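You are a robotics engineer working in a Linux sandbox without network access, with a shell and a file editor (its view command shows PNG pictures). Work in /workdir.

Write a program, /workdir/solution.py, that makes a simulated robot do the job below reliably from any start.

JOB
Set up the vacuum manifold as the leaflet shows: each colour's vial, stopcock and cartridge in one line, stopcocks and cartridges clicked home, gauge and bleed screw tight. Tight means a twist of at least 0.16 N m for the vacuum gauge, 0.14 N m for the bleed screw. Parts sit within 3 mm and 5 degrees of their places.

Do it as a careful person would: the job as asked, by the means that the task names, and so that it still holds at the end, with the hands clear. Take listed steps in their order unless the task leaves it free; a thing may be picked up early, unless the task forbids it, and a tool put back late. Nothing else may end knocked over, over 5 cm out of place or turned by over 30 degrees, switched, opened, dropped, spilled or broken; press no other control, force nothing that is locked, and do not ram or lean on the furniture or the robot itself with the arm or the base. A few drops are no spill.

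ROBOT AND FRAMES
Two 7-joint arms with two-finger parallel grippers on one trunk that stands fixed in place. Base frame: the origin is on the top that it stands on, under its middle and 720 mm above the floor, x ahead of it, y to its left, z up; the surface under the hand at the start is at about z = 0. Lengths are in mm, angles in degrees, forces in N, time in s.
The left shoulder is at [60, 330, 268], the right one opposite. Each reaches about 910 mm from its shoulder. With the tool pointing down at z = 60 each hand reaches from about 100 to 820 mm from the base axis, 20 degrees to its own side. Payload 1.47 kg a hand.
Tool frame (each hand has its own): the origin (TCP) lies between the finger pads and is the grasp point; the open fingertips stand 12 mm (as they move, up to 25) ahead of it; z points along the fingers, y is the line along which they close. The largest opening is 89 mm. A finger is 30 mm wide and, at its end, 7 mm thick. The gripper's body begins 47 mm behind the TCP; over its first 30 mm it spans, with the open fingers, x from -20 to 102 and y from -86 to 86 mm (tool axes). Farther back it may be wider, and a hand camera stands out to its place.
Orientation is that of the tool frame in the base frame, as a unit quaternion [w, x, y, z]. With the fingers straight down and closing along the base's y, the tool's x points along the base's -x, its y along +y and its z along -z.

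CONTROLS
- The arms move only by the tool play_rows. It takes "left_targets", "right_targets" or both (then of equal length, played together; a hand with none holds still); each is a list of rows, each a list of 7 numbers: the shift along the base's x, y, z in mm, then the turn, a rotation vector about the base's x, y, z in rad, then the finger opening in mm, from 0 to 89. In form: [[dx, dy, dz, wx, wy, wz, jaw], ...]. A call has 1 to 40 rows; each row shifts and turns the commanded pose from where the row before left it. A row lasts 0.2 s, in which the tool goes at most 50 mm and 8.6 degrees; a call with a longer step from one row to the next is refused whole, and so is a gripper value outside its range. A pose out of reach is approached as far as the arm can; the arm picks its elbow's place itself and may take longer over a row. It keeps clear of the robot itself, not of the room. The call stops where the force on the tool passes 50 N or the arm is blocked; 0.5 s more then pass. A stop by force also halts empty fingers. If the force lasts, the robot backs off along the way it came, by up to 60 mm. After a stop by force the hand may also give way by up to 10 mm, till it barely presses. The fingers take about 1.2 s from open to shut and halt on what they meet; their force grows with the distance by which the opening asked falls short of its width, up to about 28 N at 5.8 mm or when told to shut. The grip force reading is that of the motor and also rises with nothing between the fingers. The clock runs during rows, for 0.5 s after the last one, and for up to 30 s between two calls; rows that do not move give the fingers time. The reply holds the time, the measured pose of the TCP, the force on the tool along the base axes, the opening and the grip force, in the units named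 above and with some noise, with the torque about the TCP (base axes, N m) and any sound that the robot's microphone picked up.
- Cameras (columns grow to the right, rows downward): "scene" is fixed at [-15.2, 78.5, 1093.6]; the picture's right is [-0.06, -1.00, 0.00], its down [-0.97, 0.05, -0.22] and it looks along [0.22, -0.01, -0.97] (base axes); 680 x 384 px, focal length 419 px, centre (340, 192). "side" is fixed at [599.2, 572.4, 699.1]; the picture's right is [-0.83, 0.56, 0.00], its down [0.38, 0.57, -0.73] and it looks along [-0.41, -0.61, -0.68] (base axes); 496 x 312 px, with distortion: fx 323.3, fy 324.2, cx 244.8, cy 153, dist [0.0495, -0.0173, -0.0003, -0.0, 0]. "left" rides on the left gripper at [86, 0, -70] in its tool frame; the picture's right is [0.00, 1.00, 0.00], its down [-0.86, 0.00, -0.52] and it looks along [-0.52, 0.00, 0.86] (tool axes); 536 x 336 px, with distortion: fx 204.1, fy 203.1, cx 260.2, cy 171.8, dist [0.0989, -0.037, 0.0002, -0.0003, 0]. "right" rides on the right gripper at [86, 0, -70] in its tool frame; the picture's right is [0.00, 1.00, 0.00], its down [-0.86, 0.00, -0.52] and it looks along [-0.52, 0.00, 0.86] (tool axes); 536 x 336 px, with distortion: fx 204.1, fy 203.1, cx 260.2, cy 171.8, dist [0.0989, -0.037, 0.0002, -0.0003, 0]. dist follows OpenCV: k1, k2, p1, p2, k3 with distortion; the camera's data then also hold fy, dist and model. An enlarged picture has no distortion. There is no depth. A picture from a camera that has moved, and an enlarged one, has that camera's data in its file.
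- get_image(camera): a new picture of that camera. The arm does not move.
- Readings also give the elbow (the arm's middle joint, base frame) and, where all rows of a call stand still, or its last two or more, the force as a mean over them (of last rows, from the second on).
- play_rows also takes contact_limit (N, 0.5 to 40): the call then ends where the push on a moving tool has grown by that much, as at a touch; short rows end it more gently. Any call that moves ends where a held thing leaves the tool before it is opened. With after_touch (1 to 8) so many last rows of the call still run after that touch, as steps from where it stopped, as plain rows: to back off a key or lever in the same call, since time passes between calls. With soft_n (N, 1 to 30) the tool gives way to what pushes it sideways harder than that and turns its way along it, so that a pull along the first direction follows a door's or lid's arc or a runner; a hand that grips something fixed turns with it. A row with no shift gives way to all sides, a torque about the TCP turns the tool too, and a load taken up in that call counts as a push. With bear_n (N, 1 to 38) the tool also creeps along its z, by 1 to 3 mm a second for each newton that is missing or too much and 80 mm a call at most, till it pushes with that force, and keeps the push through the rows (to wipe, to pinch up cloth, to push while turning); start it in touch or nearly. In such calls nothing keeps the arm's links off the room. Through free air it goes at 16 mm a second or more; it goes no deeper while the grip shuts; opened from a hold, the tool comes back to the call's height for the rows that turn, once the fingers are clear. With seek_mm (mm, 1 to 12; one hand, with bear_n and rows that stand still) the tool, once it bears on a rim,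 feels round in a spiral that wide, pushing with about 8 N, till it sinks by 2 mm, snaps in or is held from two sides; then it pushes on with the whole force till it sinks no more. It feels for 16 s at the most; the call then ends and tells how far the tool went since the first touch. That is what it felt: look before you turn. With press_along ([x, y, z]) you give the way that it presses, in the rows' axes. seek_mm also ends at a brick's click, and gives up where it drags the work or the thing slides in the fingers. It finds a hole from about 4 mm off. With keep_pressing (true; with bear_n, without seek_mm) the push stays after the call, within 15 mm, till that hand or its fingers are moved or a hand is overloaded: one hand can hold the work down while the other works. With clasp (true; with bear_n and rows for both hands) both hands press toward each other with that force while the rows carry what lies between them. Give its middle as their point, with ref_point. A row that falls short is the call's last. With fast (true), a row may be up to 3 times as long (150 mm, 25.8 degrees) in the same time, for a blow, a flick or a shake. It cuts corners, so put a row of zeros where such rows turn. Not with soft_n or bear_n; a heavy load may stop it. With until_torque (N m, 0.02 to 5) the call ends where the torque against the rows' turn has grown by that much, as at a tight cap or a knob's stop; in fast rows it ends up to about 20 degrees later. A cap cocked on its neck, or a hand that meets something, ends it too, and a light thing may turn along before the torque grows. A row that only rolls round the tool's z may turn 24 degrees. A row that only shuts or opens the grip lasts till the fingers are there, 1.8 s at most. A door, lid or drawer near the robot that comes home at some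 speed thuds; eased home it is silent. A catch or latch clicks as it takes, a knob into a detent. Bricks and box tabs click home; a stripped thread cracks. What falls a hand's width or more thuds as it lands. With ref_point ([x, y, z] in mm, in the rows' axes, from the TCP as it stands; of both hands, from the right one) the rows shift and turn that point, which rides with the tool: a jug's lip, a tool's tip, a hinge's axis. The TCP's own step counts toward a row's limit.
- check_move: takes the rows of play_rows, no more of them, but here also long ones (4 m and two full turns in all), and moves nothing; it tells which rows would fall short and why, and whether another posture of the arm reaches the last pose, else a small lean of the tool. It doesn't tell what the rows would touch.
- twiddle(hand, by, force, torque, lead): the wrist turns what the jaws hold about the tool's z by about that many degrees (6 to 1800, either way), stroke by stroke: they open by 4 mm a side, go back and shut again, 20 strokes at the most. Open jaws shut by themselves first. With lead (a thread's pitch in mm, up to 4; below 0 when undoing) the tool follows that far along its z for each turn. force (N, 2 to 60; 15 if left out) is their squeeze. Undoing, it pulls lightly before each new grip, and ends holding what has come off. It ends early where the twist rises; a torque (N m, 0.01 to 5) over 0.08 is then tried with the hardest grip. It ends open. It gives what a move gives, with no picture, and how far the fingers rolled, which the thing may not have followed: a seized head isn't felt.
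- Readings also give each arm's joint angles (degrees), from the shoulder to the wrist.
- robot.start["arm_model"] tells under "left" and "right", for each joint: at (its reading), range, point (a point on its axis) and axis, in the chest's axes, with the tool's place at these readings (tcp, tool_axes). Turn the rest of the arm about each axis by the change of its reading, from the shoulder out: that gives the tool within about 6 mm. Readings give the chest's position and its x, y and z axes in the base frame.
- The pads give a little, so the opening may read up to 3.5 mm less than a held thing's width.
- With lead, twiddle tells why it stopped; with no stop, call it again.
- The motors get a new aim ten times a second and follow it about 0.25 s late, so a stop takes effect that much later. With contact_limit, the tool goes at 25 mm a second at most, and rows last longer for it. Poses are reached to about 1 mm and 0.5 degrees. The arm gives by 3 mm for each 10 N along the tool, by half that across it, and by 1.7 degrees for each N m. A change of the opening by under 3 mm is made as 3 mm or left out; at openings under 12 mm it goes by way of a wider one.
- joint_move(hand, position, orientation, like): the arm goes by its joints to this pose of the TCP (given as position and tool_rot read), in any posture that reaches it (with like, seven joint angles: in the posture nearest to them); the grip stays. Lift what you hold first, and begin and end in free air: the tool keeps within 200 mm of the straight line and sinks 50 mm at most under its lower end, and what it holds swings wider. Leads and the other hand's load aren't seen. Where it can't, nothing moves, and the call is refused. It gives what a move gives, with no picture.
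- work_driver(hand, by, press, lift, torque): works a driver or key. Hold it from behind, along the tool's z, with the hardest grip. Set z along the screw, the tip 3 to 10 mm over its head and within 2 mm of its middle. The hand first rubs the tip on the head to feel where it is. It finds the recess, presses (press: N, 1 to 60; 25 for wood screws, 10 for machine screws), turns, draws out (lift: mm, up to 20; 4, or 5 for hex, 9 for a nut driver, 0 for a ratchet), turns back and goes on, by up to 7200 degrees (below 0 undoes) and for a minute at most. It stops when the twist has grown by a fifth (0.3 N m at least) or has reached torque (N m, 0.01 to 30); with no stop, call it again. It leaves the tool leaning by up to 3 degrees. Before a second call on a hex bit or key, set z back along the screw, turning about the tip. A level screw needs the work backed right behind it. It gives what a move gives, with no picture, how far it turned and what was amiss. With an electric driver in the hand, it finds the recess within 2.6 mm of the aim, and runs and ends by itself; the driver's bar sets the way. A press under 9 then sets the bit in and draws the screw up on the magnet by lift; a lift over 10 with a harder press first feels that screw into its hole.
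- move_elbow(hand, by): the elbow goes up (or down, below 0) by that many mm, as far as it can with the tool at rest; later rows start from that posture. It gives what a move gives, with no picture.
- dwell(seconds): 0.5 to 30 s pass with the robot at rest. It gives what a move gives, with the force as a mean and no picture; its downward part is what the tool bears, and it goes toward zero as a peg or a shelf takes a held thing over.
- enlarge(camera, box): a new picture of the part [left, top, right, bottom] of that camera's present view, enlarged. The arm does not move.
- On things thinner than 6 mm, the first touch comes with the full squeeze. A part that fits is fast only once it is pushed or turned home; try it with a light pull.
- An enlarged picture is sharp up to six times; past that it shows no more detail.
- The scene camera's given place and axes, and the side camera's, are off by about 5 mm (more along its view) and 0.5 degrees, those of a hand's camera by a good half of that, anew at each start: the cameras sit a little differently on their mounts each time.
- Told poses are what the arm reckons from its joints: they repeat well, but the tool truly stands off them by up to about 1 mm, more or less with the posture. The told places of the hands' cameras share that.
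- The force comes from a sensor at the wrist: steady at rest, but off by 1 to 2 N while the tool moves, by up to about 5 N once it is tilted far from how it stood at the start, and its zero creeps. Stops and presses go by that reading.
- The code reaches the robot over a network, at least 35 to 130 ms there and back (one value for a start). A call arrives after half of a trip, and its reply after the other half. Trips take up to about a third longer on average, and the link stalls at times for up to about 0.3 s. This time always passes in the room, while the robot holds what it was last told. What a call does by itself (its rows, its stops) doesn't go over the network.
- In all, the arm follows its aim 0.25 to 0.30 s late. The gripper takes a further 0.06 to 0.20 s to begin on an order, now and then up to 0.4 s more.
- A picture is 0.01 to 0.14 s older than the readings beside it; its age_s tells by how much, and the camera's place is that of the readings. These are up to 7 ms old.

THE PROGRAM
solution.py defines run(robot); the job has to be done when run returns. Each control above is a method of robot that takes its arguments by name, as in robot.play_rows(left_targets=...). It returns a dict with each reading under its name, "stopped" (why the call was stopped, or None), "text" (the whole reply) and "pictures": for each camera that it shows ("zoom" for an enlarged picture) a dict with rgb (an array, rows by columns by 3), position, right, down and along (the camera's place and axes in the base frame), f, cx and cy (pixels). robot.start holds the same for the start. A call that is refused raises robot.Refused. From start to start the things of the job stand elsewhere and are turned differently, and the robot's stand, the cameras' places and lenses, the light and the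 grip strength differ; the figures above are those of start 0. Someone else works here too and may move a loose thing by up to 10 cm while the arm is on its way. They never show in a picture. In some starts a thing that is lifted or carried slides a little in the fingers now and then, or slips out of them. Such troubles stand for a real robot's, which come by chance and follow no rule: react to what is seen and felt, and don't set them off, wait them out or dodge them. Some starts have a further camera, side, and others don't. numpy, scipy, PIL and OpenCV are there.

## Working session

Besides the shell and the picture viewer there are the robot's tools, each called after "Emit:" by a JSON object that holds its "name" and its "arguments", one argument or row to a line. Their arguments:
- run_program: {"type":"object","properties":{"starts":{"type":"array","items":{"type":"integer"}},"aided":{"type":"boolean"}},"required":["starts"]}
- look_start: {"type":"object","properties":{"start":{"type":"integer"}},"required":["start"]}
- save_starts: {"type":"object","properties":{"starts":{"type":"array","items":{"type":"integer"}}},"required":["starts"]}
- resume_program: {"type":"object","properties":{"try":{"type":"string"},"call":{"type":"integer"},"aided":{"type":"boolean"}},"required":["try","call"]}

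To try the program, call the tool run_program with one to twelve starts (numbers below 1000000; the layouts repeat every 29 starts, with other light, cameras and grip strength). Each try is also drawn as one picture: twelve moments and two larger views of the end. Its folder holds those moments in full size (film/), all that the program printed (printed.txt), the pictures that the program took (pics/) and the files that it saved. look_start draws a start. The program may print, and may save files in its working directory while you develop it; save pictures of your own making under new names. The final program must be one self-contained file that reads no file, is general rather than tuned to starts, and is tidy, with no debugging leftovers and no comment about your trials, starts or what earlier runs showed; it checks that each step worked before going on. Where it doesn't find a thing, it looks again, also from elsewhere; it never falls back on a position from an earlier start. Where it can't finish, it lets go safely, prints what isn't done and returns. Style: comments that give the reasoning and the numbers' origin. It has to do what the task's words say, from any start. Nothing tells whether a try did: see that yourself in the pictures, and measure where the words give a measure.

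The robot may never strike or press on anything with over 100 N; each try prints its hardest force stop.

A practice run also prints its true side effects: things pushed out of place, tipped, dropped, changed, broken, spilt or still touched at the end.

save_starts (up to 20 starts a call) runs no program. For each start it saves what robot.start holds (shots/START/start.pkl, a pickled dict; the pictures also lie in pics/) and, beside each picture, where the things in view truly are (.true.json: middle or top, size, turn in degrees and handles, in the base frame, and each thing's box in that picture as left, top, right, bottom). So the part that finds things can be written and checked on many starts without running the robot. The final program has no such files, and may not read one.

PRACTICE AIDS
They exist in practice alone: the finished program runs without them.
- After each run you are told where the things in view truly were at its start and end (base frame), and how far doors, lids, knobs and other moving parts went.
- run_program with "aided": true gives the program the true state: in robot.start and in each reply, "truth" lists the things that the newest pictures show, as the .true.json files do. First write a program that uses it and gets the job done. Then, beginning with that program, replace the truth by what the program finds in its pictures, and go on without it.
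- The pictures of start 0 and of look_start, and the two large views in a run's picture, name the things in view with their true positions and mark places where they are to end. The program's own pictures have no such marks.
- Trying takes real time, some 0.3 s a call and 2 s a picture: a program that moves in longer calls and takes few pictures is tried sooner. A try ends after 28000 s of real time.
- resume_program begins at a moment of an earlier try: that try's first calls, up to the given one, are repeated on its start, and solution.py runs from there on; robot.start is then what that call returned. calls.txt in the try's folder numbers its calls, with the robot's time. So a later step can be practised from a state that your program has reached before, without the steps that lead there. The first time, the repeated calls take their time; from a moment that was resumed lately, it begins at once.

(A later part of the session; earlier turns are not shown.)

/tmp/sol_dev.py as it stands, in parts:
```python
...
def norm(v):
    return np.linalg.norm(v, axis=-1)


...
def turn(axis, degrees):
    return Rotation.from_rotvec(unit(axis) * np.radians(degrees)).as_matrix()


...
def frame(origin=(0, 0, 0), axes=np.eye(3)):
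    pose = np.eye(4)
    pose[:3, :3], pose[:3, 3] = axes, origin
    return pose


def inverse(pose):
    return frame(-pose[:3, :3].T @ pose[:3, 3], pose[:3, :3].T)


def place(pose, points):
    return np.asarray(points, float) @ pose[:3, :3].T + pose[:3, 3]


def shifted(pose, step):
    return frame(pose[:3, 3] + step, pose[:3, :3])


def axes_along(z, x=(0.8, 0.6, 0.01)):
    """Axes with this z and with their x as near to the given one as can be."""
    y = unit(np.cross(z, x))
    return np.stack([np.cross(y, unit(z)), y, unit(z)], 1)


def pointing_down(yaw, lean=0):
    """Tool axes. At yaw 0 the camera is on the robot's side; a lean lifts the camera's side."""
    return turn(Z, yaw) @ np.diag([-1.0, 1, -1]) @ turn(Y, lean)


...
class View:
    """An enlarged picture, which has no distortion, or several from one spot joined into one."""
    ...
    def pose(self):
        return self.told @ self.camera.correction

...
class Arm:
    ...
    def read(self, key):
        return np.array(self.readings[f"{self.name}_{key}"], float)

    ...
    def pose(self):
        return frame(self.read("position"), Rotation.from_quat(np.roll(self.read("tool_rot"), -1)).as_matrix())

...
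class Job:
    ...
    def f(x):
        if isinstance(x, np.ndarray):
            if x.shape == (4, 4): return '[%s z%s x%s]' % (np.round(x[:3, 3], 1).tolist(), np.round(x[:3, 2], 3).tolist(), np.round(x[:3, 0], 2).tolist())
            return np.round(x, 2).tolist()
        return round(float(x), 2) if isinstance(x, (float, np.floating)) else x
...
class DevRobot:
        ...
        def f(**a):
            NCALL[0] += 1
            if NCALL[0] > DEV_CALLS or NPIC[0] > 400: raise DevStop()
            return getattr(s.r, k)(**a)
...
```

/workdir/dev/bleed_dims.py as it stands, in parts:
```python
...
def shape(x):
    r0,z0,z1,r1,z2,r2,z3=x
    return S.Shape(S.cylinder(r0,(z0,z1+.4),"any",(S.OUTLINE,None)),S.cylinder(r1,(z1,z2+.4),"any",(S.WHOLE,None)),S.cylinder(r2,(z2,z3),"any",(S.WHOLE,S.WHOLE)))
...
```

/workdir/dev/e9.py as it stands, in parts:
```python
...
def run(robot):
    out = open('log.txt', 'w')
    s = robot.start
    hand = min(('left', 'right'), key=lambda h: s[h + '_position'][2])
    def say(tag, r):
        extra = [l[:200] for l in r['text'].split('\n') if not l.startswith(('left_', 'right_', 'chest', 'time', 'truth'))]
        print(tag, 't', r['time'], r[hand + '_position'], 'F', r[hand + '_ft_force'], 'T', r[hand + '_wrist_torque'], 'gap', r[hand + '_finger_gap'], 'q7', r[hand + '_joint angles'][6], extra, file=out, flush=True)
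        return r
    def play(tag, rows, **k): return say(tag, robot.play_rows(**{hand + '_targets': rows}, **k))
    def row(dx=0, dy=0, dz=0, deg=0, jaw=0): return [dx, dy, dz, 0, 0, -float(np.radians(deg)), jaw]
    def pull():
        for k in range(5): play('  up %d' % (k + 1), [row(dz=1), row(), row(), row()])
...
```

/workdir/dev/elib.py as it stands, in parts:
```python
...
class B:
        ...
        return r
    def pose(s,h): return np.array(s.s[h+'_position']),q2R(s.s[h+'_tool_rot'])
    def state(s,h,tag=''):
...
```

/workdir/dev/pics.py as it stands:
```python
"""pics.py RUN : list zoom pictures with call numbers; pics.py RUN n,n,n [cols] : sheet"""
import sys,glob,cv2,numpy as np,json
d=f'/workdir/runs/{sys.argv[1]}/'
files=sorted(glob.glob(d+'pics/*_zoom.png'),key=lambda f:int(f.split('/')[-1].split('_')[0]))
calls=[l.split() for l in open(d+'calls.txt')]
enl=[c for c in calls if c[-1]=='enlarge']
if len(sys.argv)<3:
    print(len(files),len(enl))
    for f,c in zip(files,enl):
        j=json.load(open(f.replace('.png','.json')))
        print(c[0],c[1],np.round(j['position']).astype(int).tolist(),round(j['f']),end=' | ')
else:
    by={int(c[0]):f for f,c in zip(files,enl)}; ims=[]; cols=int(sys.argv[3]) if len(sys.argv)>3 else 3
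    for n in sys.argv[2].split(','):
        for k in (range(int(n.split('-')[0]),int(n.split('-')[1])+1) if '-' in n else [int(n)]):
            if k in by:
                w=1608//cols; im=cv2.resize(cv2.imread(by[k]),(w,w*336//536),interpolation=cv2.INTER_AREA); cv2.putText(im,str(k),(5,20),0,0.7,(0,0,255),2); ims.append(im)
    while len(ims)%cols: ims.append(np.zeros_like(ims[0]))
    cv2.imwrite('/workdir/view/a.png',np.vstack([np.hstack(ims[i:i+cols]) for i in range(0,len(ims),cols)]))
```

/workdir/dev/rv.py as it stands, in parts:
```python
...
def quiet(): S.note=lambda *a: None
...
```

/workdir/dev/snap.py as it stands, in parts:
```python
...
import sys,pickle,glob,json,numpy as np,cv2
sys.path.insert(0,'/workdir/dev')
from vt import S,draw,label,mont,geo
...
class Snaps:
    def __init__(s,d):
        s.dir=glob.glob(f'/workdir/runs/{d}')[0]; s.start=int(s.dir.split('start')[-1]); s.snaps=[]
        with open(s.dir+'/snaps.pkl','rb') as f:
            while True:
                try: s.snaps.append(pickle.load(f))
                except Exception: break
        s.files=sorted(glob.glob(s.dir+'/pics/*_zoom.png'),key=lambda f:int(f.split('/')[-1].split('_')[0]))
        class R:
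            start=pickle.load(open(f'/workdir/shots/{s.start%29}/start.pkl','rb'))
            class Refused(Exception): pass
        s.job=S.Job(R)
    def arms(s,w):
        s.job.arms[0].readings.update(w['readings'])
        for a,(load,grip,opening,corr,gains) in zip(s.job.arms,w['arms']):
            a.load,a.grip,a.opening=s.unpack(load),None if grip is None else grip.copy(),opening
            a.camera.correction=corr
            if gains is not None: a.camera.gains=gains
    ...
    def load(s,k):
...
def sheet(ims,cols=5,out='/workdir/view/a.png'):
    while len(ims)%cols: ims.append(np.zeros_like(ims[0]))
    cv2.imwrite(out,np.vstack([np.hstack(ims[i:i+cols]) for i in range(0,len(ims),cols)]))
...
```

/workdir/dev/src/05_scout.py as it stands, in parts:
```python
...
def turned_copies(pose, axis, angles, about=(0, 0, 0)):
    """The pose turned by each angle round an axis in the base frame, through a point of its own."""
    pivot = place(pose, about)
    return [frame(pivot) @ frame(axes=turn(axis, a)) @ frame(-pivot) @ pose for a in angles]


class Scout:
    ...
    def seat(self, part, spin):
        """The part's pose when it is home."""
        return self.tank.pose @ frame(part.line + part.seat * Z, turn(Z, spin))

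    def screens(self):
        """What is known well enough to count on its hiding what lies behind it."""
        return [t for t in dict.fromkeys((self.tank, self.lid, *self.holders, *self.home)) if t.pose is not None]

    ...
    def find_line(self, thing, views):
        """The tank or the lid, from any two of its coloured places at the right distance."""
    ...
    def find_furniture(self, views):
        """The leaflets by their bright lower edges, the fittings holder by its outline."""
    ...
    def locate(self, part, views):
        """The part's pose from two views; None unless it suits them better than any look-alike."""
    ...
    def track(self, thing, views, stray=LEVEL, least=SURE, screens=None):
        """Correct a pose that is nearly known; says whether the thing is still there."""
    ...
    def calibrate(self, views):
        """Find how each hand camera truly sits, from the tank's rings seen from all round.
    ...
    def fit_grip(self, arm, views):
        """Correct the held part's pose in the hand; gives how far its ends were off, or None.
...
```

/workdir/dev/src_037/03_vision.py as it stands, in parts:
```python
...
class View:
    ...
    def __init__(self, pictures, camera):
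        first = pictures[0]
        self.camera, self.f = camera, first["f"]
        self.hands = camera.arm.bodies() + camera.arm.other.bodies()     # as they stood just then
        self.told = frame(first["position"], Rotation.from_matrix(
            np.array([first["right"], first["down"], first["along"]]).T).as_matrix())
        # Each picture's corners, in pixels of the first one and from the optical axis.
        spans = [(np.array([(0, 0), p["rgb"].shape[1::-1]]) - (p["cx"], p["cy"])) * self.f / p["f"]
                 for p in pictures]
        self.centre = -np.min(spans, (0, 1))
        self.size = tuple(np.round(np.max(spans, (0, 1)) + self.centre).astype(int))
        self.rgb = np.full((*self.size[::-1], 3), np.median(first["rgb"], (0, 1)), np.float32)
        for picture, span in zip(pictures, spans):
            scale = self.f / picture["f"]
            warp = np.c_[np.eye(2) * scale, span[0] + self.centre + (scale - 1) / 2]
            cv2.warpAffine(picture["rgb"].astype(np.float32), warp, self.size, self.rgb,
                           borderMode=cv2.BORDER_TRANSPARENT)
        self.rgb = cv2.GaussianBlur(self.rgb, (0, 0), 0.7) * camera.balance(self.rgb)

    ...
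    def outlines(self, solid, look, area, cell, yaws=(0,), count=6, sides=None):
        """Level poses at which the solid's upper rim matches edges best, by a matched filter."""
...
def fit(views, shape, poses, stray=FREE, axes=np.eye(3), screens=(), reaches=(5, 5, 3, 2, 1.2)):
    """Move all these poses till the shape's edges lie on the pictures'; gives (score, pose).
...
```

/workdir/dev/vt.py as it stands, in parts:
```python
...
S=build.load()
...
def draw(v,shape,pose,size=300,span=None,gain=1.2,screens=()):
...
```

View /workdir/view/a.png

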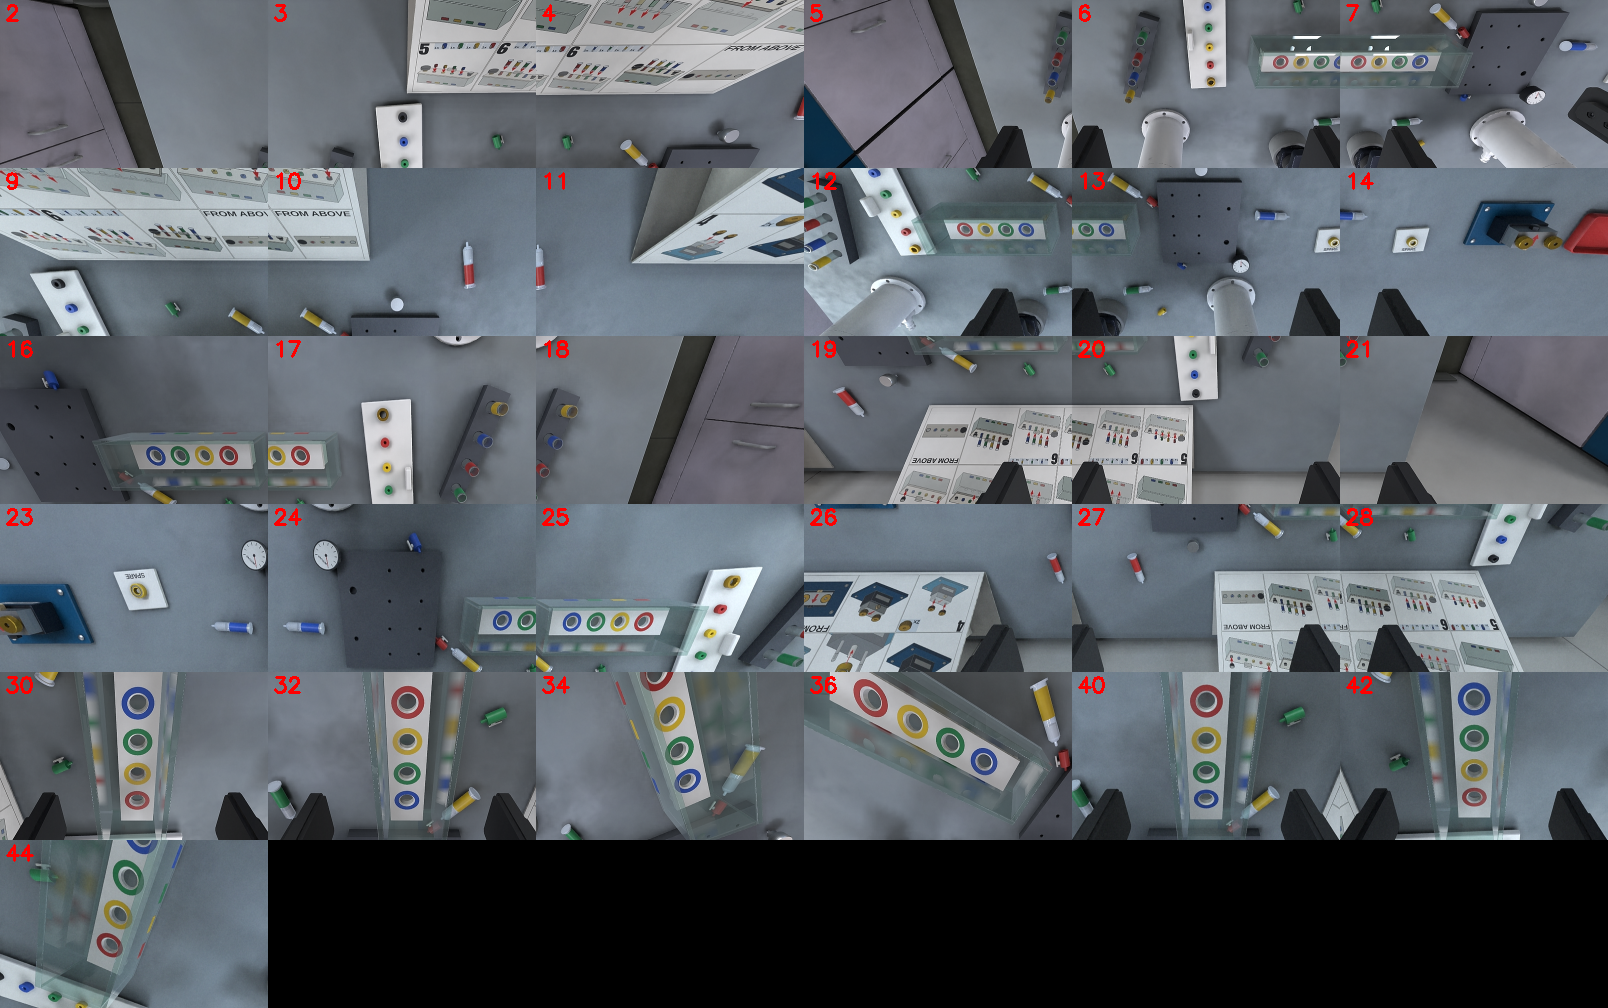

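```bash
cd /workdir && cat > dev/replay.py <<'EOF'
"""offline views of a final-build run"""
import sys,glob,json,pickle; sys.path.insert(0,'/workdir/dev')
from snap import *
from scipy.spatial.transform import Rotation as Ro
MOUNT=S.frame(S.CAMERA_PLACE,S.turn(S.Y,-31.2)@S.turn(S.Z,90))
class Run:
    def __init__(s,name):
        s.dir=f'/workdir/runs/{name}/'; s.start=int(name.split('start')[-1])
        files=sorted(glob.glob(s.dir+'pics/*_zoom.png'),key=lambda f:int(f.split('/')[-1].split('_')[0]))
        s.calls=[l.split() for l in open(s.dir+'calls.txt')]
        s.by=dict(zip([int(c[0]) for c in s.calls if c[-1]=='enlarge'],files))
        class R:
            start=pickle.load(open(f'/workdir/shots/{s.start%29}/start.pkl','rb'))
            class Refused(Exception): pass
        s.job=S.Job(R); s.scout=s.job.scout
        for a in s.job.arms: s.put(a,S.frame(a.resting_place,S.pointing_down(0)))
    def put(s,a,tool,gap=None):
        a.readings.update({a.name+'_position':tool[:3,3],a.name+'_tool_rot':np.roll(Ro.from_matrix(tool[:3,:3]).as_quat(),1)})
        if gap is not None: a.readings[a.name+'_finger_gap']=gap
    def tool(s,k):
        j=json.load(open(s.by[k].replace('.png','.json')))
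        return S.frame(j['position'],Ro.from_matrix(np.array([j['right'],j['down'],j['along']]).T).as_matrix())@S.inverse(MOUNT)
    def view(s,ks,side,gap=None):
        a=s.job.arms[side]; s.put(a.other,S.frame(a.other.resting_place,S.pointing_down(0))); s.put(a,s.tool(ks[0]),gap)
        return S.View([geo.load(s.by[k]) for k in ks],a.camera)
    def survey(s,upto='all'):
        ks=sorted(s.by); sc=s.scout
        s.views=views=[s.view(ks[6*i:6*i+6],i%2) for i in range(4)]
        sc.tank.pose=sc.find_line(sc.tank,views)
        close=[s.view([k],i//4) for i,k in enumerate(ks[24:32])]
        sc.calibrate(views+close)
        if upto=='all': sc.find_furniture(views)
EOF
cat > /tmp/h1.py <<'EOF'
import sys; sys.path.insert(0,'/workdir/dev')
from replay import *
import time
out={}
for d in sorted(glob.glob('/workdir/runs/03[47]_start*')):
    n=d.split('/')[-1]
    if sys.argv[1:] and not any(a in n for a in sys.argv[1:]): continue
    R=Run(n); log=[]; S.note=lambda *a: log.append(a); R.survey()
    print(n,'tank',R.scout.tank.pose[:2,3].round(),[(round(float(a[1]),2),a[2][:2,3].round().tolist(),round(float(np.degrees(np.arctan2(a[2][1,0],a[2][0,0]))))) for a in log if a[0]=='holder'])
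EOF
timeout 560 python -u /tmp/h1.py
```

```text
034_start300 tank [330.  10.] [(0.58, [320.0, -244.0], 0)]
034_start301 tank [280. -39.] [(0.5, [270.0, -293.0], 0)]
034_start302 tank [279. -90.] [(0.5, [269.0, -344.0], 0)]
034_start303 tank [331. 110.] [(0.36, [322.0, -143.0], 0)]
034_start304 tank [330.  10.] [(0.54, [320.0, -245.0], 0)]
034_start305 tank [330. 310.] [(0.6, [319.0, 54.0], 0)]
034_start306 tank [330. -90.] [(0.56, [320.0, -344.0], 0)]
034_start307 tank [329. 210.] [(0.35, [319.0, -45.0], 0)]
034_start308 tank [329. 210.] [(0.6, [319.0, -46.0], 0)]
034_start309 tank [330. -40.] [(0.62, [320.0, -294.0], 0)]
034_start310 tank [330.  10.] [(0.61, [319.0, -244.0], 0)]
034_start311 tank [330. -90.] [(0.53, [321.0, -344.0], 0)]
037_start312 tank [330. 111.] [(0.41, [321.0, -143.0], 0)]
037_start313 tank [280.  11.] [(0.12, [361.0, 103.0], -177)]
037_start314 tank [330. 110.] [(0.57, [320.0, -146.0], 0)]
037_start315 tank [330. -90.] [(0.51, [320.0, -343.0], 0)]
037_start316 tank [330. 210.] [(0.58, [319.0, -45.0], 0)]
037_start317 tank [330.  59.] [(0.6, [320.0, -196.0], 0)]
037_start318 tank [331. 110.] [(0.49, [321.0, -144.0], 0)]
037_start319 tank [281.  60.] [(0.39, [271.0, -193.0], 0)]
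037_start320 tank [330. 210.] [(0.54, [320.0, -45.0], 0)]
037_start321 tank [329. 210.] [(0.51, [319.0, -44.0], 0)]
037_start322 tank [330. -41.] [(0.53, [319.0, -295.0], 0)]
037_start339 tank [330.  10.] [(0.6, [320.0, -245.0], 0)]
```

```bash
cd /workdir && cat > /tmp/h2.py <<'EOF'
import sys; sys.path.insert(0,'/workdir/dev')
from replay import *
quiet()
R=Run('037_start313'); R.survey('calib'); H=R.scout.holders[0]
plates=[]
for v in R.views:
    ps=v.outlines(H.shape.solids[0],'dark',S.BENCH,4,range(0,180,5),4)
    print([(p[:2,3].round().tolist(),round(float(np.degrees(np.arctan2(p[1,0],p[0,0]))))) for p in ps])
    for p in ps:
        ts=S.turned_copies(p,S.Z,(0,90,180,270)); plates+=ts
        if np.linalg.norm(p[:2,3]-(270,-245))<30:
            sc,q=S.fit(R.views,H.shape,ts,S.LEVEL,reaches=(8,8,5,3,2)); print('   ->',round(sc,2),fmt(q))
print(len(plates))
t=S.frame((270,-245,0)); print([round(S.fit([v],H.shape,t,S.LEVEL,reaches=(8,8,5,3,2))[0],2) for v in R.views], S.fit(R.views,H.shape,t,S.LEVEL,reaches=(8,8,5,3,2))[0])
sheet([draw(v,H.shape,t,400) for v in R.views],4)
EOF
timeout 200 python -u /tmp/h2.py; sed -n '/^def fit(/,$p' dev/src/03_vision.py
```

```text
[([368.0, 104.0], 5), ([280.0, 352.0], 5), ([376.0, 0.0], 90), ([288.0, -232.0], 90)]
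   -> 0.1 [[284.7, -230.5, -0.0] z[0.0, 0.0, 1.0] x[-0.0, -1.0, 0.0]]
[([372.0, 88.0], 90), ([376.0, -8.0], 90), ([280.0, 84.0], 90), ([-4.0, 40.0], 145)]
[([360.0, 104.0], 5), ([276.0, 352.0], 5), ([568.0, 304.0], 0), ([284.0, -232.0], 90)]
   -> 0.1 [[284.1, -231.5, -0.0] z[0.0, -0.0, 1.0] x[-0.01, 1.0, 0.0]]
[([216.0, -240.0], 0), ([360.0, 100.0], 5), ([280.0, -248.0], 90), ([576.0, -280.0], 5)]
   -> 0.3 [[272.0, -242.0, -0.0] z[0.0, -0.0, 1.0] x[1.0, 0.01, -0.0]]
64
[np.float64(0.68), np.float64(0.61), np.float64(0.6), np.float64(0.52)] 0.31433645715964736
def fit(views, shape, poses, stray=FREE, axes=np.eye(3), screens=(), reaches=(5, 5, 3, 2, 1.2)):
    """Move all these poses till the shape's edges lie on the pictures'; gives (score, pose).

    The score is the share of the edges that are met. stray is meant along and round axes.
    """
    poses = np.array(poses, float).reshape(-1, 4, 4)
    both = np.kron(np.eye(2), axes)
    prior = both @ np.diag(np.r_[stray[:3], np.radians(stray[3:])] ** -2.0) @ both.T
    strayed = np.zeros((len(poses), 6))
    for stage, reach in enumerate((*reaches, 1.2)):
        count = len(poses)
        middles = poses[:, :3, :3] @ shape.middle + poses[:, :3, 3]
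        h, points, across, offset, sure, step, missed = map(
            np.concatenate, zip(*[find_edges(v, shape, poses, reach, screens) for v in views]))
        met = sure ** 2 / (1 + (offset / np.maximum(step, 0.65)) ** 4)
        # A pose that leaves few edges in sight is marked down, or it would win too easily.
        score = np.bincount(h, met, count) / (
            np.bincount(h, minlength=count) + 0.25 * np.bincount(missed, minlength=count) + 3 * len(views))
        if stage == len(reaches):
            return score.max(), poses[score.argmax()]
        # Neighbouring samples err alike, so each counts as good to a few steps only.
        weight = sure ** 2 / (1 + (offset / (2 * step)) ** 2) ** 2 / (2 * step) ** 2
        slope = np.c_[across, np.cross(points - middles[h], across)]
        sums = np.zeros((count, 6, 7))
        np.add.at(sums, h, (weight[:, None] * slope)[:, :, None] * np.c_[slope, offset][:, None])
        move = np.linalg.solve(sums[:, :, :6] + prior, sums[:, :, 6:] - prior @ strayed[..., None])[..., 0]
        strayed += move
        poses[:, :3, :3] = Rotation.from_rotvec(move[:, 3:]).as_matrix() @ poses[:, :3, :3]
        poses[:, :3, 3] = middles + move[:, :3] - poses[:, :3, :3] @ shape.middle
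        if stage >= 1:      # carry only the better half on
            keep = np.argsort(-score)[:max(4, count // 2)]
            poses, strayed = poses[keep], strayed[keep]
```

```bash
cd /workdir && python dev/pics.py 037_start317 523-682 5 && sed -n 557,690p runs/037_start317/calls.txt | awk '{printf "%s:%s@%s ",$1,substr($4,1,3),$2}'
```

```text
557:enl@1055.2 558:enl@1055.6 559:pla@1056.5 560:dwe@1057.6 561:pla@1059.9 562:pla@1060.7 563:pla@1063.4 564:pla@1064.2 565:pla@1065.0 566:pla@1065.9 567:enl@1066.0 568:pla@1068.7 569:pla@1069.6 570:pla@1070.4 571:pla@1071.3 572:pla@1073.9 573:pla@1074.7 574:pla@1075.7 575:pla@1076.6 576:pla@1079.2 577:pla@1080.2 578:pla@1081.0 579:pla@1081.8 580:pla@1082.7 581:pla@1083.5 582:pla@1084.4 583:pla@1085.2 584:dwe@1086.3 585:pla@1087.2 586:pla@1088.2 587:joi@1089.2 588:che@1089.3 589:pla@1090.2 590:enl@1090.3 591:enl@1090.5 592:pla@1091.9 593:dwe@1093.0 594:pla@1095.2 595:pla@1096.1 596:pla@1098.7 597:pla@1099.6 598:enl@1099.7 599:pla@1100.6 600:enl@1100.7 601:pla@1103.4 602:pla@1104.2 603:pla@1105.1 604:pla@1105.9 605:pla@1108.6 606:pla@1109.4 607:pla@1110.2 608:pla@1111.1 609:pla@1113.7 610:pla@1114.5 611:pla@1115.3 612:pla@1116.2 613:pla@1117.8 614:pla@1119.4 615:pla@1120.2 616:pla@1121.0 617:dwe@1122.2 618:pla@1123.0 619:pla@1124.0 620:joi@1128.0 621:joi@1130.2 622:joi@1131.3 623:che@1131.5 624:pla@1132.3 625:pla@1137.3 626:pla@1138.6 627:pla@1140.0 628:joi@1141.5 629:joi@1143.2 630:enl@1143.3 631:joi@1145.5 632:enl@1145.6 633:pla@1148.8 634:joi@1151.4 635:joi@1154.7 636:joi@1157.5 637:joi@1159.1 638:che@1159.2 639:pla@1160.0 640:enl@1160.2 641:pla@1161.0 642:pla@1165.3 643:pla@1166.7 644:pla@1168.2 645:pla@1170.0 646:che@1170.6 647:joi@1175.4 648:joi@1177.1 649:joi@1180.8 650:joi@1184.3 651:enl@1184.4 652:enl@1184.6 653:che@1184.9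 654:pla@1187.0 655:enl@1187.1 656:che@1187.4 657:pla@1188.9 658:pla@1191.5 659:pla@1193.0 660:pla@1194.2 661:pla@1195.6 662:joi@1198.4 663:joi@1204.4 664:joi@1205.5 665:che@1205.7 666:pla@1206.5 667:enl@1206.6 668:enl@1206.9 669:pla@1208.4 670:dwe@1209.5 671:pla@1211.8 672:pla@1212.6 673:pla@1215.2 674:pla@1216.1 675:pla@1216.9 676:pla@1217.8 677:enl@1217.9 678:pla@1219.0 679:enl@1219.2 680:pla@1220.0 681:enl@1220.2 682:pla@1222.8 683:pla@1223.7 684:pla@1224.5 685:pla@1225.3 686:pla@1227.0 687:pla@1228.0 688:joi@1231.2 689:enl@1231.3 690:joi@1233.4 
```

View /workdir/view/a.png

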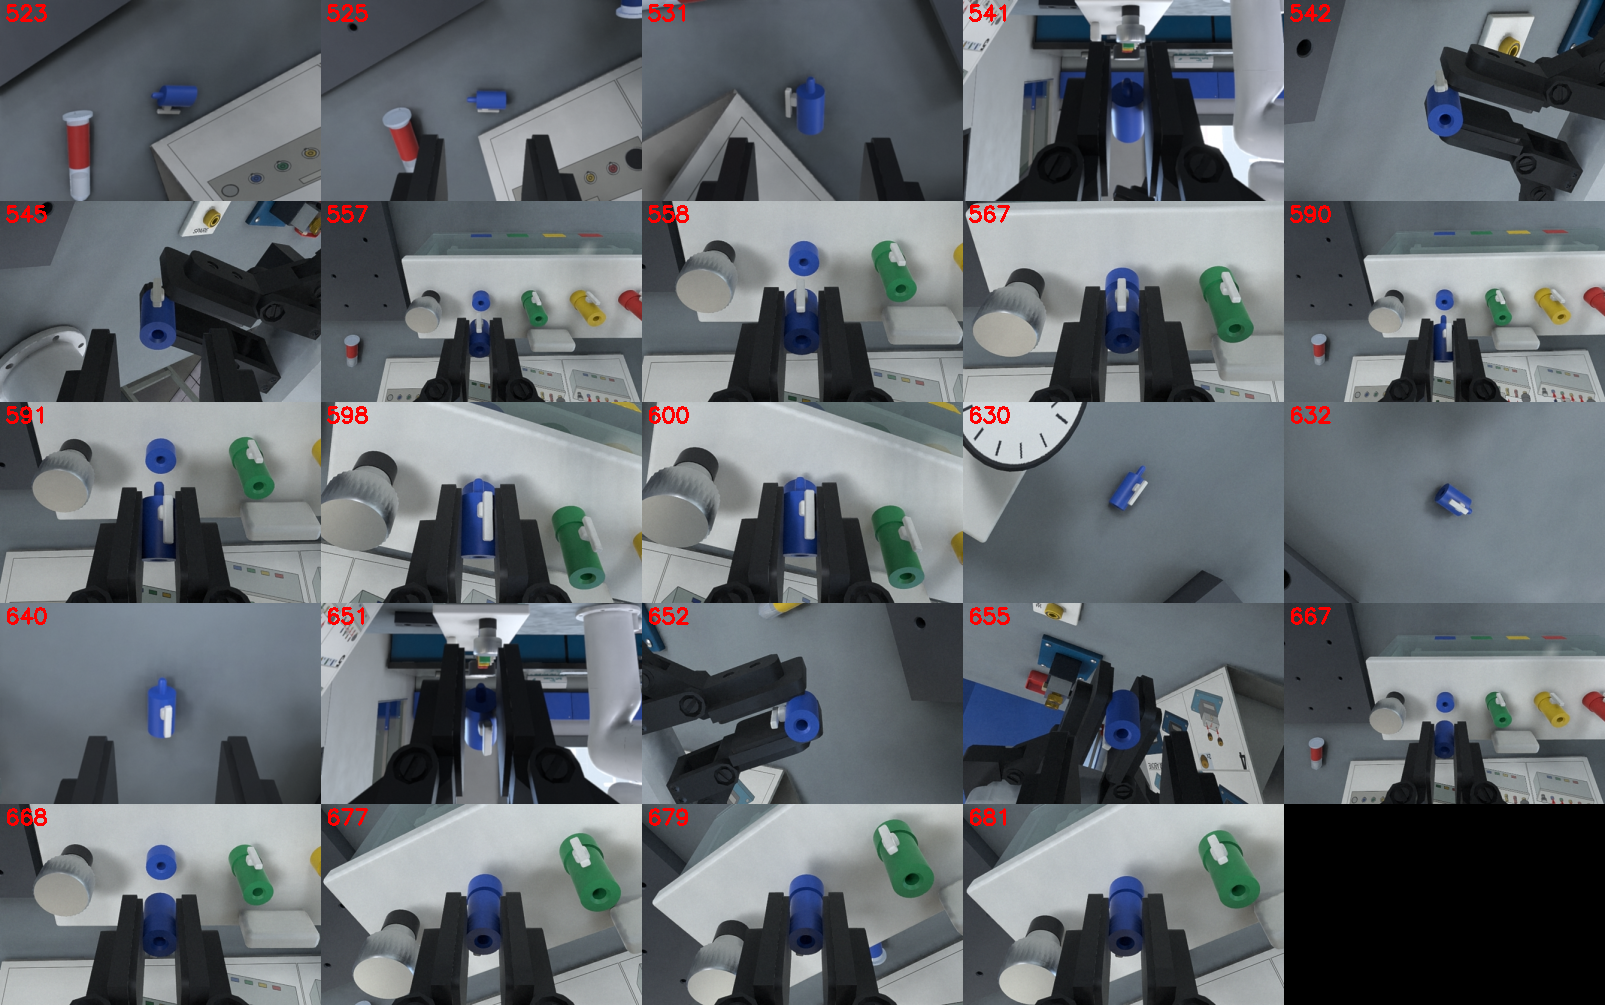

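```bash
cd /workdir && sed -n '/^class Part/,/^[A-Z]/p' dev/src/02_shapes.py; grep -n '"stopcock"' -A6 dev/src/02_shapes.py | head -30; cat > /tmp/s1.py <<'EOF'
import sys; sys.path.insert(0,'/workdir/dev')
from replay import *
quiet()
R=Run('037_start317'); R.survey(); sc=R.scout
P=[p for p in sc.parts if p.name=='blue stopcock'][0]
for k in (523,525,531,541,542,545,557,558,567,590,591,598,600,630,632,640,651,652,655,667,668,677,679,681): print(k,fmt(R.tool(k)))
pickle.dump(([a.camera.correction for a in R.job.arms],[a.camera.gains for a in R.job.arms],[t.pose for t in R.job.room.things]),open('/tmp/s317.pkl','wb'))
EOF
timeout 200 python -u /tmp/s1.py
```

```text
class Part(Thing):
    """A part that is set in. Its frame starts at its lower tip, with z up its axis.

    length: from tip to top.
    spot:   how far up the axis the patch lies by which it is noticed in a picture.
    rests:  the ways it can rest: its axes, and the tip's height (below 0 where it is in a hole).
    grips:  the stretches of the axis that are fit to be held, each with its width.
    head:   how far the fingers reach over its top when they set it in.
    seat:   the tip's height over the bench when it is home.
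    mouth:  how far above that the tip meets its hole.
    spins:  the turns about its axis, in the tank's frame, that the leaflet allows.
    """

    def __init__(self, kind, colour=None):
        self.kind, self.colour = kind, colour
        self.line = LINE.get(colour or kind, np.zeros(3))
        self.stem = np.zeros(3)         # a point on the line along which it is held
        self.spins = range(0, 360, 15)
        self.leads = []                 # where else it may be, if it isn't at its pose
        upright, upside_down = np.eye(3), turn(X, 180)
        if kind == "vial":
            shape = Shape(cylinder(7.8, (0, 20), clear=True),
                          cylinder(7.9, (20, 43), "any", (None, None), clear=True),
                          cylinder(8.3, (43.2, 69.2), colour, (NEAR, NEAR)),
                          cylinder(7.9, (72, 74), "any", (None, WHOLE), clear=True))
            self.length, self.spot, self.head = 74, 59, 17
            self.rests = [(upright, 5), (turn(X, 90), 8)]
            self.grips = [(5, 74, 16)]
            self.seat, self.mouth = 8, 33
        elif kind == "stopcock":
            shape = Shape(cylinder(2, (0.4, 7), colour, (OUTLINE, None)),
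                          cylinder(6.5, (7, 28), colour),
                          Solid((6.5, 9), (-2.5, 2.5), (11, 17)),
                          LEVER.solids[1])
            self.length, self.spot, self.head = 28, 16.5, 10
            # It rolls until the lever meets the bench, 20 degrees below the level.
            self.rests = [(turn(X, 90) @ turn(Z, roll), 6.5) for roll in (-20, 200)] + [(upright, -7)]
            self.grips = [(7, 28, 18)]
            self.seat, self.mouth = 104, 7
            self.spins = [-90]          # the lever, along x, faces away from the lid's handle
        elif kind == "cartridge":
            shape = Shape(cylinder(1.8, (0.4, 7), "white", (OUTLINE, None)),
                          cylinder(5, (7, 12)),
                          cylinder(7.75, (12, 35), "white", (None, None)),
                          cylinder(8.1, (35.2, 66.5), colour, (NEAR, NEAR)),
                          cylinder(7.75, (67, 70.5)),
                          cylinder(10.5, (70.5, 73), "white"))
            self.length, self.spot, self.head = 73, 51, 15
            self.rests = [(turn(X, 87.3), 7.2), (upside_down, 73), (upright, -8)]
            self.grips = [(13, 70, 16), (70.5, 73, 21)]
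            self.seat, self.mouth = 125, 7
        elif kind == "gauge":
            shape = Shape(cylinder(4.5, (0, 9), "yellow", (OUTLINE, None)),
                          cylinder(8.7, (8.4, 17), "yellow", (OUTLINE, None)),
                          cylinder(19.9, (17.5, 36), "dark"),
                          cylinder(18.3, (36, 36.4), "white", (None, WHOLE)))
            self.length, self.spot, self.head = 37, 32, 13
            self.rests = [(upright, 0), (turn(X, 90), 20), (upside_down, 37), (upright, -8)]
            self.grips = [(9, 16, 18), (19, 36, 40)]
            self.seat, self.mouth = 103.5, 7.5
        elif kind == "bleed":
            shape = Shape(cylinder(2.6, (0.5, 8.3), "any", (OUTLINE, None)),
                          cylinder(7.6, (7.9, 16.5), "any", (WHOLE, None)),
                          cylinder(11.8, (16.1, 30), "any", (WHOLE, WHOLE)))
            self.length, self.spot, self.head = 30, 26, 11
            self.rests = [(upright, 0), (turn(X, 90), 12), (turn(X, 62), 2.3), (upside_down, 30), (upright, -8)]
            self.grips = [(8.5, 15.5, 16), (16.5, 30, 24)]
            self.seat, self.mouth = 103.5, 7.5
        else:       # the lid, which is held by its handle
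            shape, self.stem = LID, 31 * Y
            self.length, self.spot, self.head = 38, 21, 17
            self.rests = [(upright, 0)]
            self.grips = [(15, 38, 10)]
            self.seat, self.mouth = LID_HEIGHT, 6
            self.spins = [0]
        self.skin = shape.surface(5 if kind == "lid" else 2)
        titles = {"gauge": "vacuum gauge", "bleed": "bleed screw", "lid": "manifold lid"}
        super().__init__(titles.get(kind, f"{colour} {kind}"), shape)
191:        elif kind == "stopcock":
192-            shape = Shape(cylinder(2, (0.4, 7), colour, (OUTLINE, None)),
193-                          cylinder(6.5, (7, 28), colour),
194-                          Solid((6.5, 9), (-2.5, 2.5), (11, 17)),
195-                          LEVER.solids[1])
196-            self.length, self.spot, self.head = 28, 16.5, 10
197-            # It rolls until the lever meets the bench, 20 degrees below the level.
523 [[479.9, -280.4, 168.6] z[-0.0, -0.002, -1.0] x[-0.87, 0.5, -0.0]]
525 [[436.7, -129.8, 155.0] z[0.001, -0.002, -1.0] x[-0.87, 0.5, -0.0]]
531 [[470.0, -173.3, 91.8] z[0.052, 0.093, -0.994] x[-0.52, -0.85, -0.11]]
541 [[329.4, -226.9, 173.2] z[-0.002, 0.744, -0.669] x[0.0, -0.67, -0.74]]
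542 [[327.7, -97.2, 264.4] z[0.003, -0.747, -0.664] x[0.94, 0.23, -0.25]]
545 [[327.9, -164.4, 207.3] z[-0.009, -0.72, -0.694] x[0.89, 0.31, -0.33]]
557 [[322.0, -5.2, 175.4] z[-0.004, -0.001, -1.0] x[-1.0, 0.0, 0.0]]
558 [[322.0, -5.2, 175.4] z[-0.004, -0.001, -1.0] x[-1.0, 0.0, 0.0]]
567 [[321.2, -3.5, 151.0] z[0.023, -0.004, -1.0] x[-1.0, 0.02, -0.02]]
590 [[322.3, -4.9, 174.0] z[0.02, -0.002, -1.0] x[-1.0, 0.02, -0.02]]
591 [[322.2, -4.8, 174.1] z[0.02, -0.002, -1.0] x[-1.0, 0.02, -0.02]]
598 [[320.0, -5.4, 140.9] z[0.034, 0.004, -0.999] x[-0.95, -0.32, -0.03]]
600 [[319.7, -5.0, 140.7] z[0.034, 0.009, -0.999] x[-0.94, -0.35, -0.03]]
630 [[418.3, 205.8, 175.8] z[0.001, 0.003, -1.0] x[-0.87, -0.5, -0.0]]
632 [[373.6, 378.6, 175.9] z[0.004, -0.005, -1.0] x[0.5, -0.87, 0.01]]
640 [[287.9, 267.9, 90.6] z[0.0, -0.001, -1.0] x[-1.0, -0.06, -0.0]]
651 [[332.1, -224.5, 174.2] z[0.001, 0.705, -0.709] x[0.0, -0.71, -0.71]]
652 [[332.4, -101.4, 270.4] z[0.003, -0.71, -0.704] x[-0.94, 0.24, -0.24]]
655 [[331.3, -161.5, 211.0] z[-0.007, -0.709, -0.705] x[-0.37, 0.66, -0.66]]
667 [[322.8, -4.7, 176.4] z[-0.002, 0.0, -1.0] x[-1.0, 0.0, 0.0]]
668 [[322.8, -4.7, 176.4] z[-0.002, 0.0, -1.0] x[-1.0, 0.0, 0.0]]
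677 [[323.3, -4.7, 148.1] z[-0.019, 0.001, -1.0] x[-0.89, 0.45, 0.02]]
679 [[323.5, -4.1, 148.2] z[-0.017, 0.002, -1.0] x[-0.8, 0.6, 0.01]]
681 [[323.2, -4.4, 148.0] z[-0.016, 0.007, -1.0] x[-0.86, 0.5, 0.02]]
```

```bash
cd /workdir && cat > /tmp/s2.py <<'EOF'
import sys; sys.path.insert(0,'/workdir/dev')
from replay import *
R=Run('037_start317'); sc=R.scout
cs,gs,ps=pickle.load(open('/tmp/s317.pkl','rb'))
for a,c,g in zip(R.job.arms,cs,gs): a.camera.correction=c; a.camera.gains=g
for t,p in zip(R.job.room.things,ps): t.pose=p
sc.lid.pose=sc.seat(sc.lid,0); sc.home.add(sc.lid)
for p in sc.parts:
    if p.kind!='cartridge' and p.name!='blue stopcock': p.pose=sc.seat(p,p.spins[0]); sc.home.add(p)
P=[p for p in sc.parts if p.name=='blue stopcock'][0]
L,A=R.job.arms
if __name__=='__main__':
    vs=[R.view([k],0,30) for k in (630,632)]
    P.pose=sc.locate(P,vs); ims=[draw(v,P.shape,P.pose,320,50) for v in vs]
    v=R.view([640],0,30); sc.track(P,[v],(5,5,.05,.05,.05,8),.4); ims.append(draw(v,P.shape,P.pose,320,50))
    for k,side in ((567,1),(591,1),(668,1),(652,1),(655,1)):
        im=cv2.imread(R.by[k]); ims.append(cv2.resize(im[:,100:436],(320,320)))
    sheet(ims,4)
EOF
timeout 200 python -u /tmp/s2.py
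```

```text
  fit_at blue stopcock 0.87 [[288.5, 266.4, 4.5] z[0.999, 0.036, 0.033] x[-0.04, 0.27, 0.96]] 0.54 [[288.9, 265.9, 6.5] z[0.998, 0.059, -0.0] x[-0.06, 0.94, -0.34]]
  fit_at blue cartridge 0 [[305.0, 261.7, -48.0] z[-0.019, 0.077, 0.997] x[1.0, -0.05, 0.02]] 0.1 [[304.3, 266.5, 73.0] z[0.0, 0.0, -1.0] x[1.0, -0.08, 0.0]]
locate blue stopcock 0.87 [[288.9, 265.9, 6.5] z[0.998, 0.059, -0.0] x[-0.06, 0.94, -0.34]] rivals [0.1] pic #0
track blue stopcock 0.62 [[285.4, 268.7, 6.5] z[0.999, 0.037, -0.0] x[-0.03, 0.94, -0.34]] moved 4.25 pic #0
```

View /workdir/view/a.png

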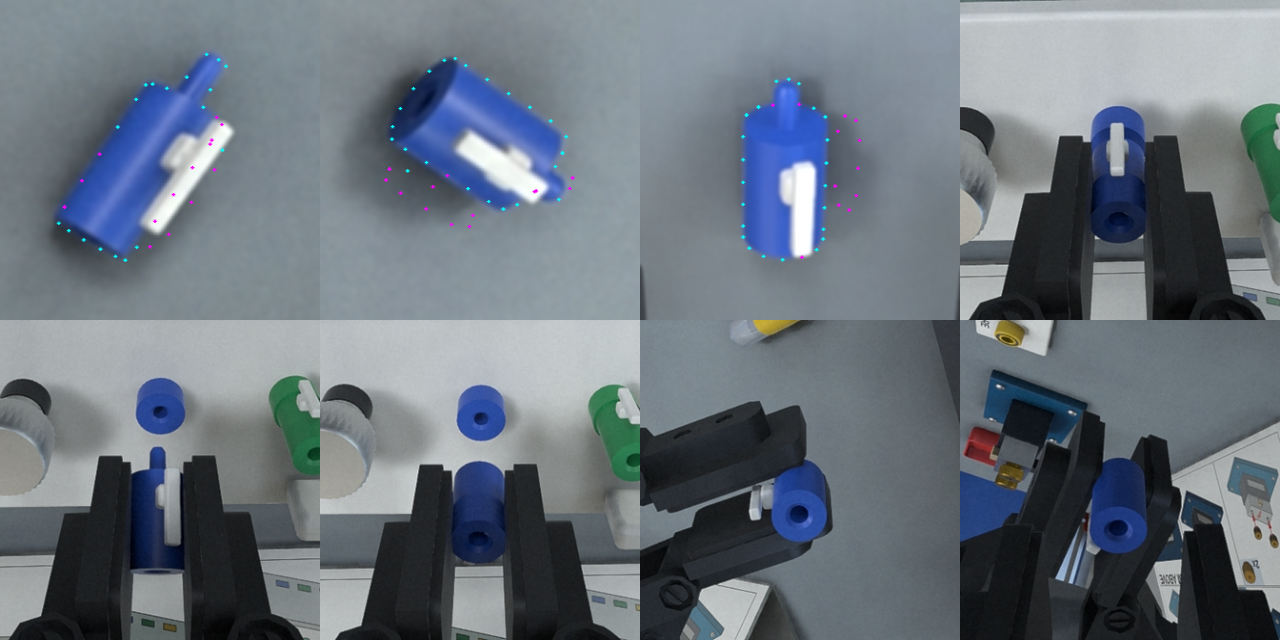

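```bash
cd /workdir && cat > /tmp/s3.py <<'EOF'
exec(open('/tmp/s2.py').read().split("if __name__")[0])
ims=[]
for k in (558,591,598,668):
    v=R.view([k],1,12.7); A.load=P; tool=A.pose
    A.grip=S.frame((0,0,43.5),S.axes_along(-S.Z,S.X)); v=R.view([k],1,12.7)
    pose=tool@A.grip; axes=S.axes_along(v.eye-S.place(pose,P.shape.middle),tool[:3,1])
    for sw in (-60,-45,-30,-15,0,15,30,45,60):
        poses=[S.shifted(q,d*axes[:,1]) for d in (0,-5,5) for p in S.turned_copies(pose,tool[:3,1],(sw,),24*S.Z) for q in S.turned_copies(p,p[:3,2],(0,-20,20))]
        s,p=S.fit([v],P.shape,poses,np.array((1,6,.2,10,1,1)),axes,sc.screens()); g=S.inverse(tool)@p
        print(k,sw,round(s,2),round(float(np.degrees(np.arctan2(g[0,2],-g[2,2]))),1),end=' | ')
    print(); print(sc.fit_grip(A,[v])); ims.append(draw(v,P.shape,A.pose@A.grip,320,50))
sheet(ims,4)
EOF
timeout 200 python -u /tmp/s3.py
```

```text
558 -60 0.55 56.0 | 558 -45 0.43 47.4 | 558 -30 0.55 31.5 | 558 -15 0.5 12.1 | 558 0 0.59 -0.8 | 558 15 0.4 -10.7 | 558 30 0.37 -33.6 | 558 45 0.3 -40.5 | 558 60 0.32 -59.4 | 
fit_grip blue stopcock 1 0.57 tip,top moved [[-2.05, -1.73, -1.86], [-2.12, -1.95, -1.86]] grip [[-2.0, -1.7, 41.6] z[-0.002, -0.008, -1.0] x[1.0, -0.05, -0.0]] pic #0
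3.4249671722806077
591 -60 0.41 58.6 | 591 -45 0.37 47.3 | 591 -30 0.44 24.6 | 591 -15 0.48 15.7 | 591 0 0.55 -1.1 | 591 15 0.54 -15.6 | 591 30 0.7 -31.3 | 591 45 0.59 -38.9 | 591 60 0.31 -55.7 | 
fit_grip blue stopcock 1 0.33 tip,top moved [[-8.95, -1.29, -3.42], [-4.18, -1.36, -3.01]] grip [[-8.9, -1.3, 40.1] z[0.17, -0.002, -0.985] x[0.96, 0.23, 0.17]] pic #0
None
598 -60 0.4 59.5 | 598 -45 0.29 45.2 | 598 -30 0.3 31.3 | 598 -15 0.36 16.0 | 598 0 0.34 -3.5 | 598 15 0.3 -17.8 | 598 30 0.44 -33.8 | 598 45 0.42 -38.4 | 598 60 0.33 -61.4 | 
fit_grip blue stopcock 1 0.22 tip,top moved [[0.55, -0.93, 0.4], [0.41, -0.87, 0.4]] grip [[0.5, -0.9, 43.9] z[-0.005, 0.002, -1.0] x[0.99, 0.17, -0.0]] pic #0
None
668 -60 0.46 63.9 | 668 -45 0.41 45.4 | 668 -30 0.5 26.7 | 668 -15 0.51 11.1 | 668 0 0.64 1.5 | 668 15 0.51 -2.0 | 668 30 0.26 -36.5 | 668 45 0.28 -43.9 | 668 60 0.28 -55.0 | 
fit_grip blue stopcock 1 0.65 tip,top moved [[-1.02, -1.87, -0.75], [-0.91, -2.09, -0.74]] grip [[-1.0, -1.9, 42.8] z[0.004, -0.008, -1.0] x[0.86, -0.51, 0.01]] pic #0
2.3978612202147347
```

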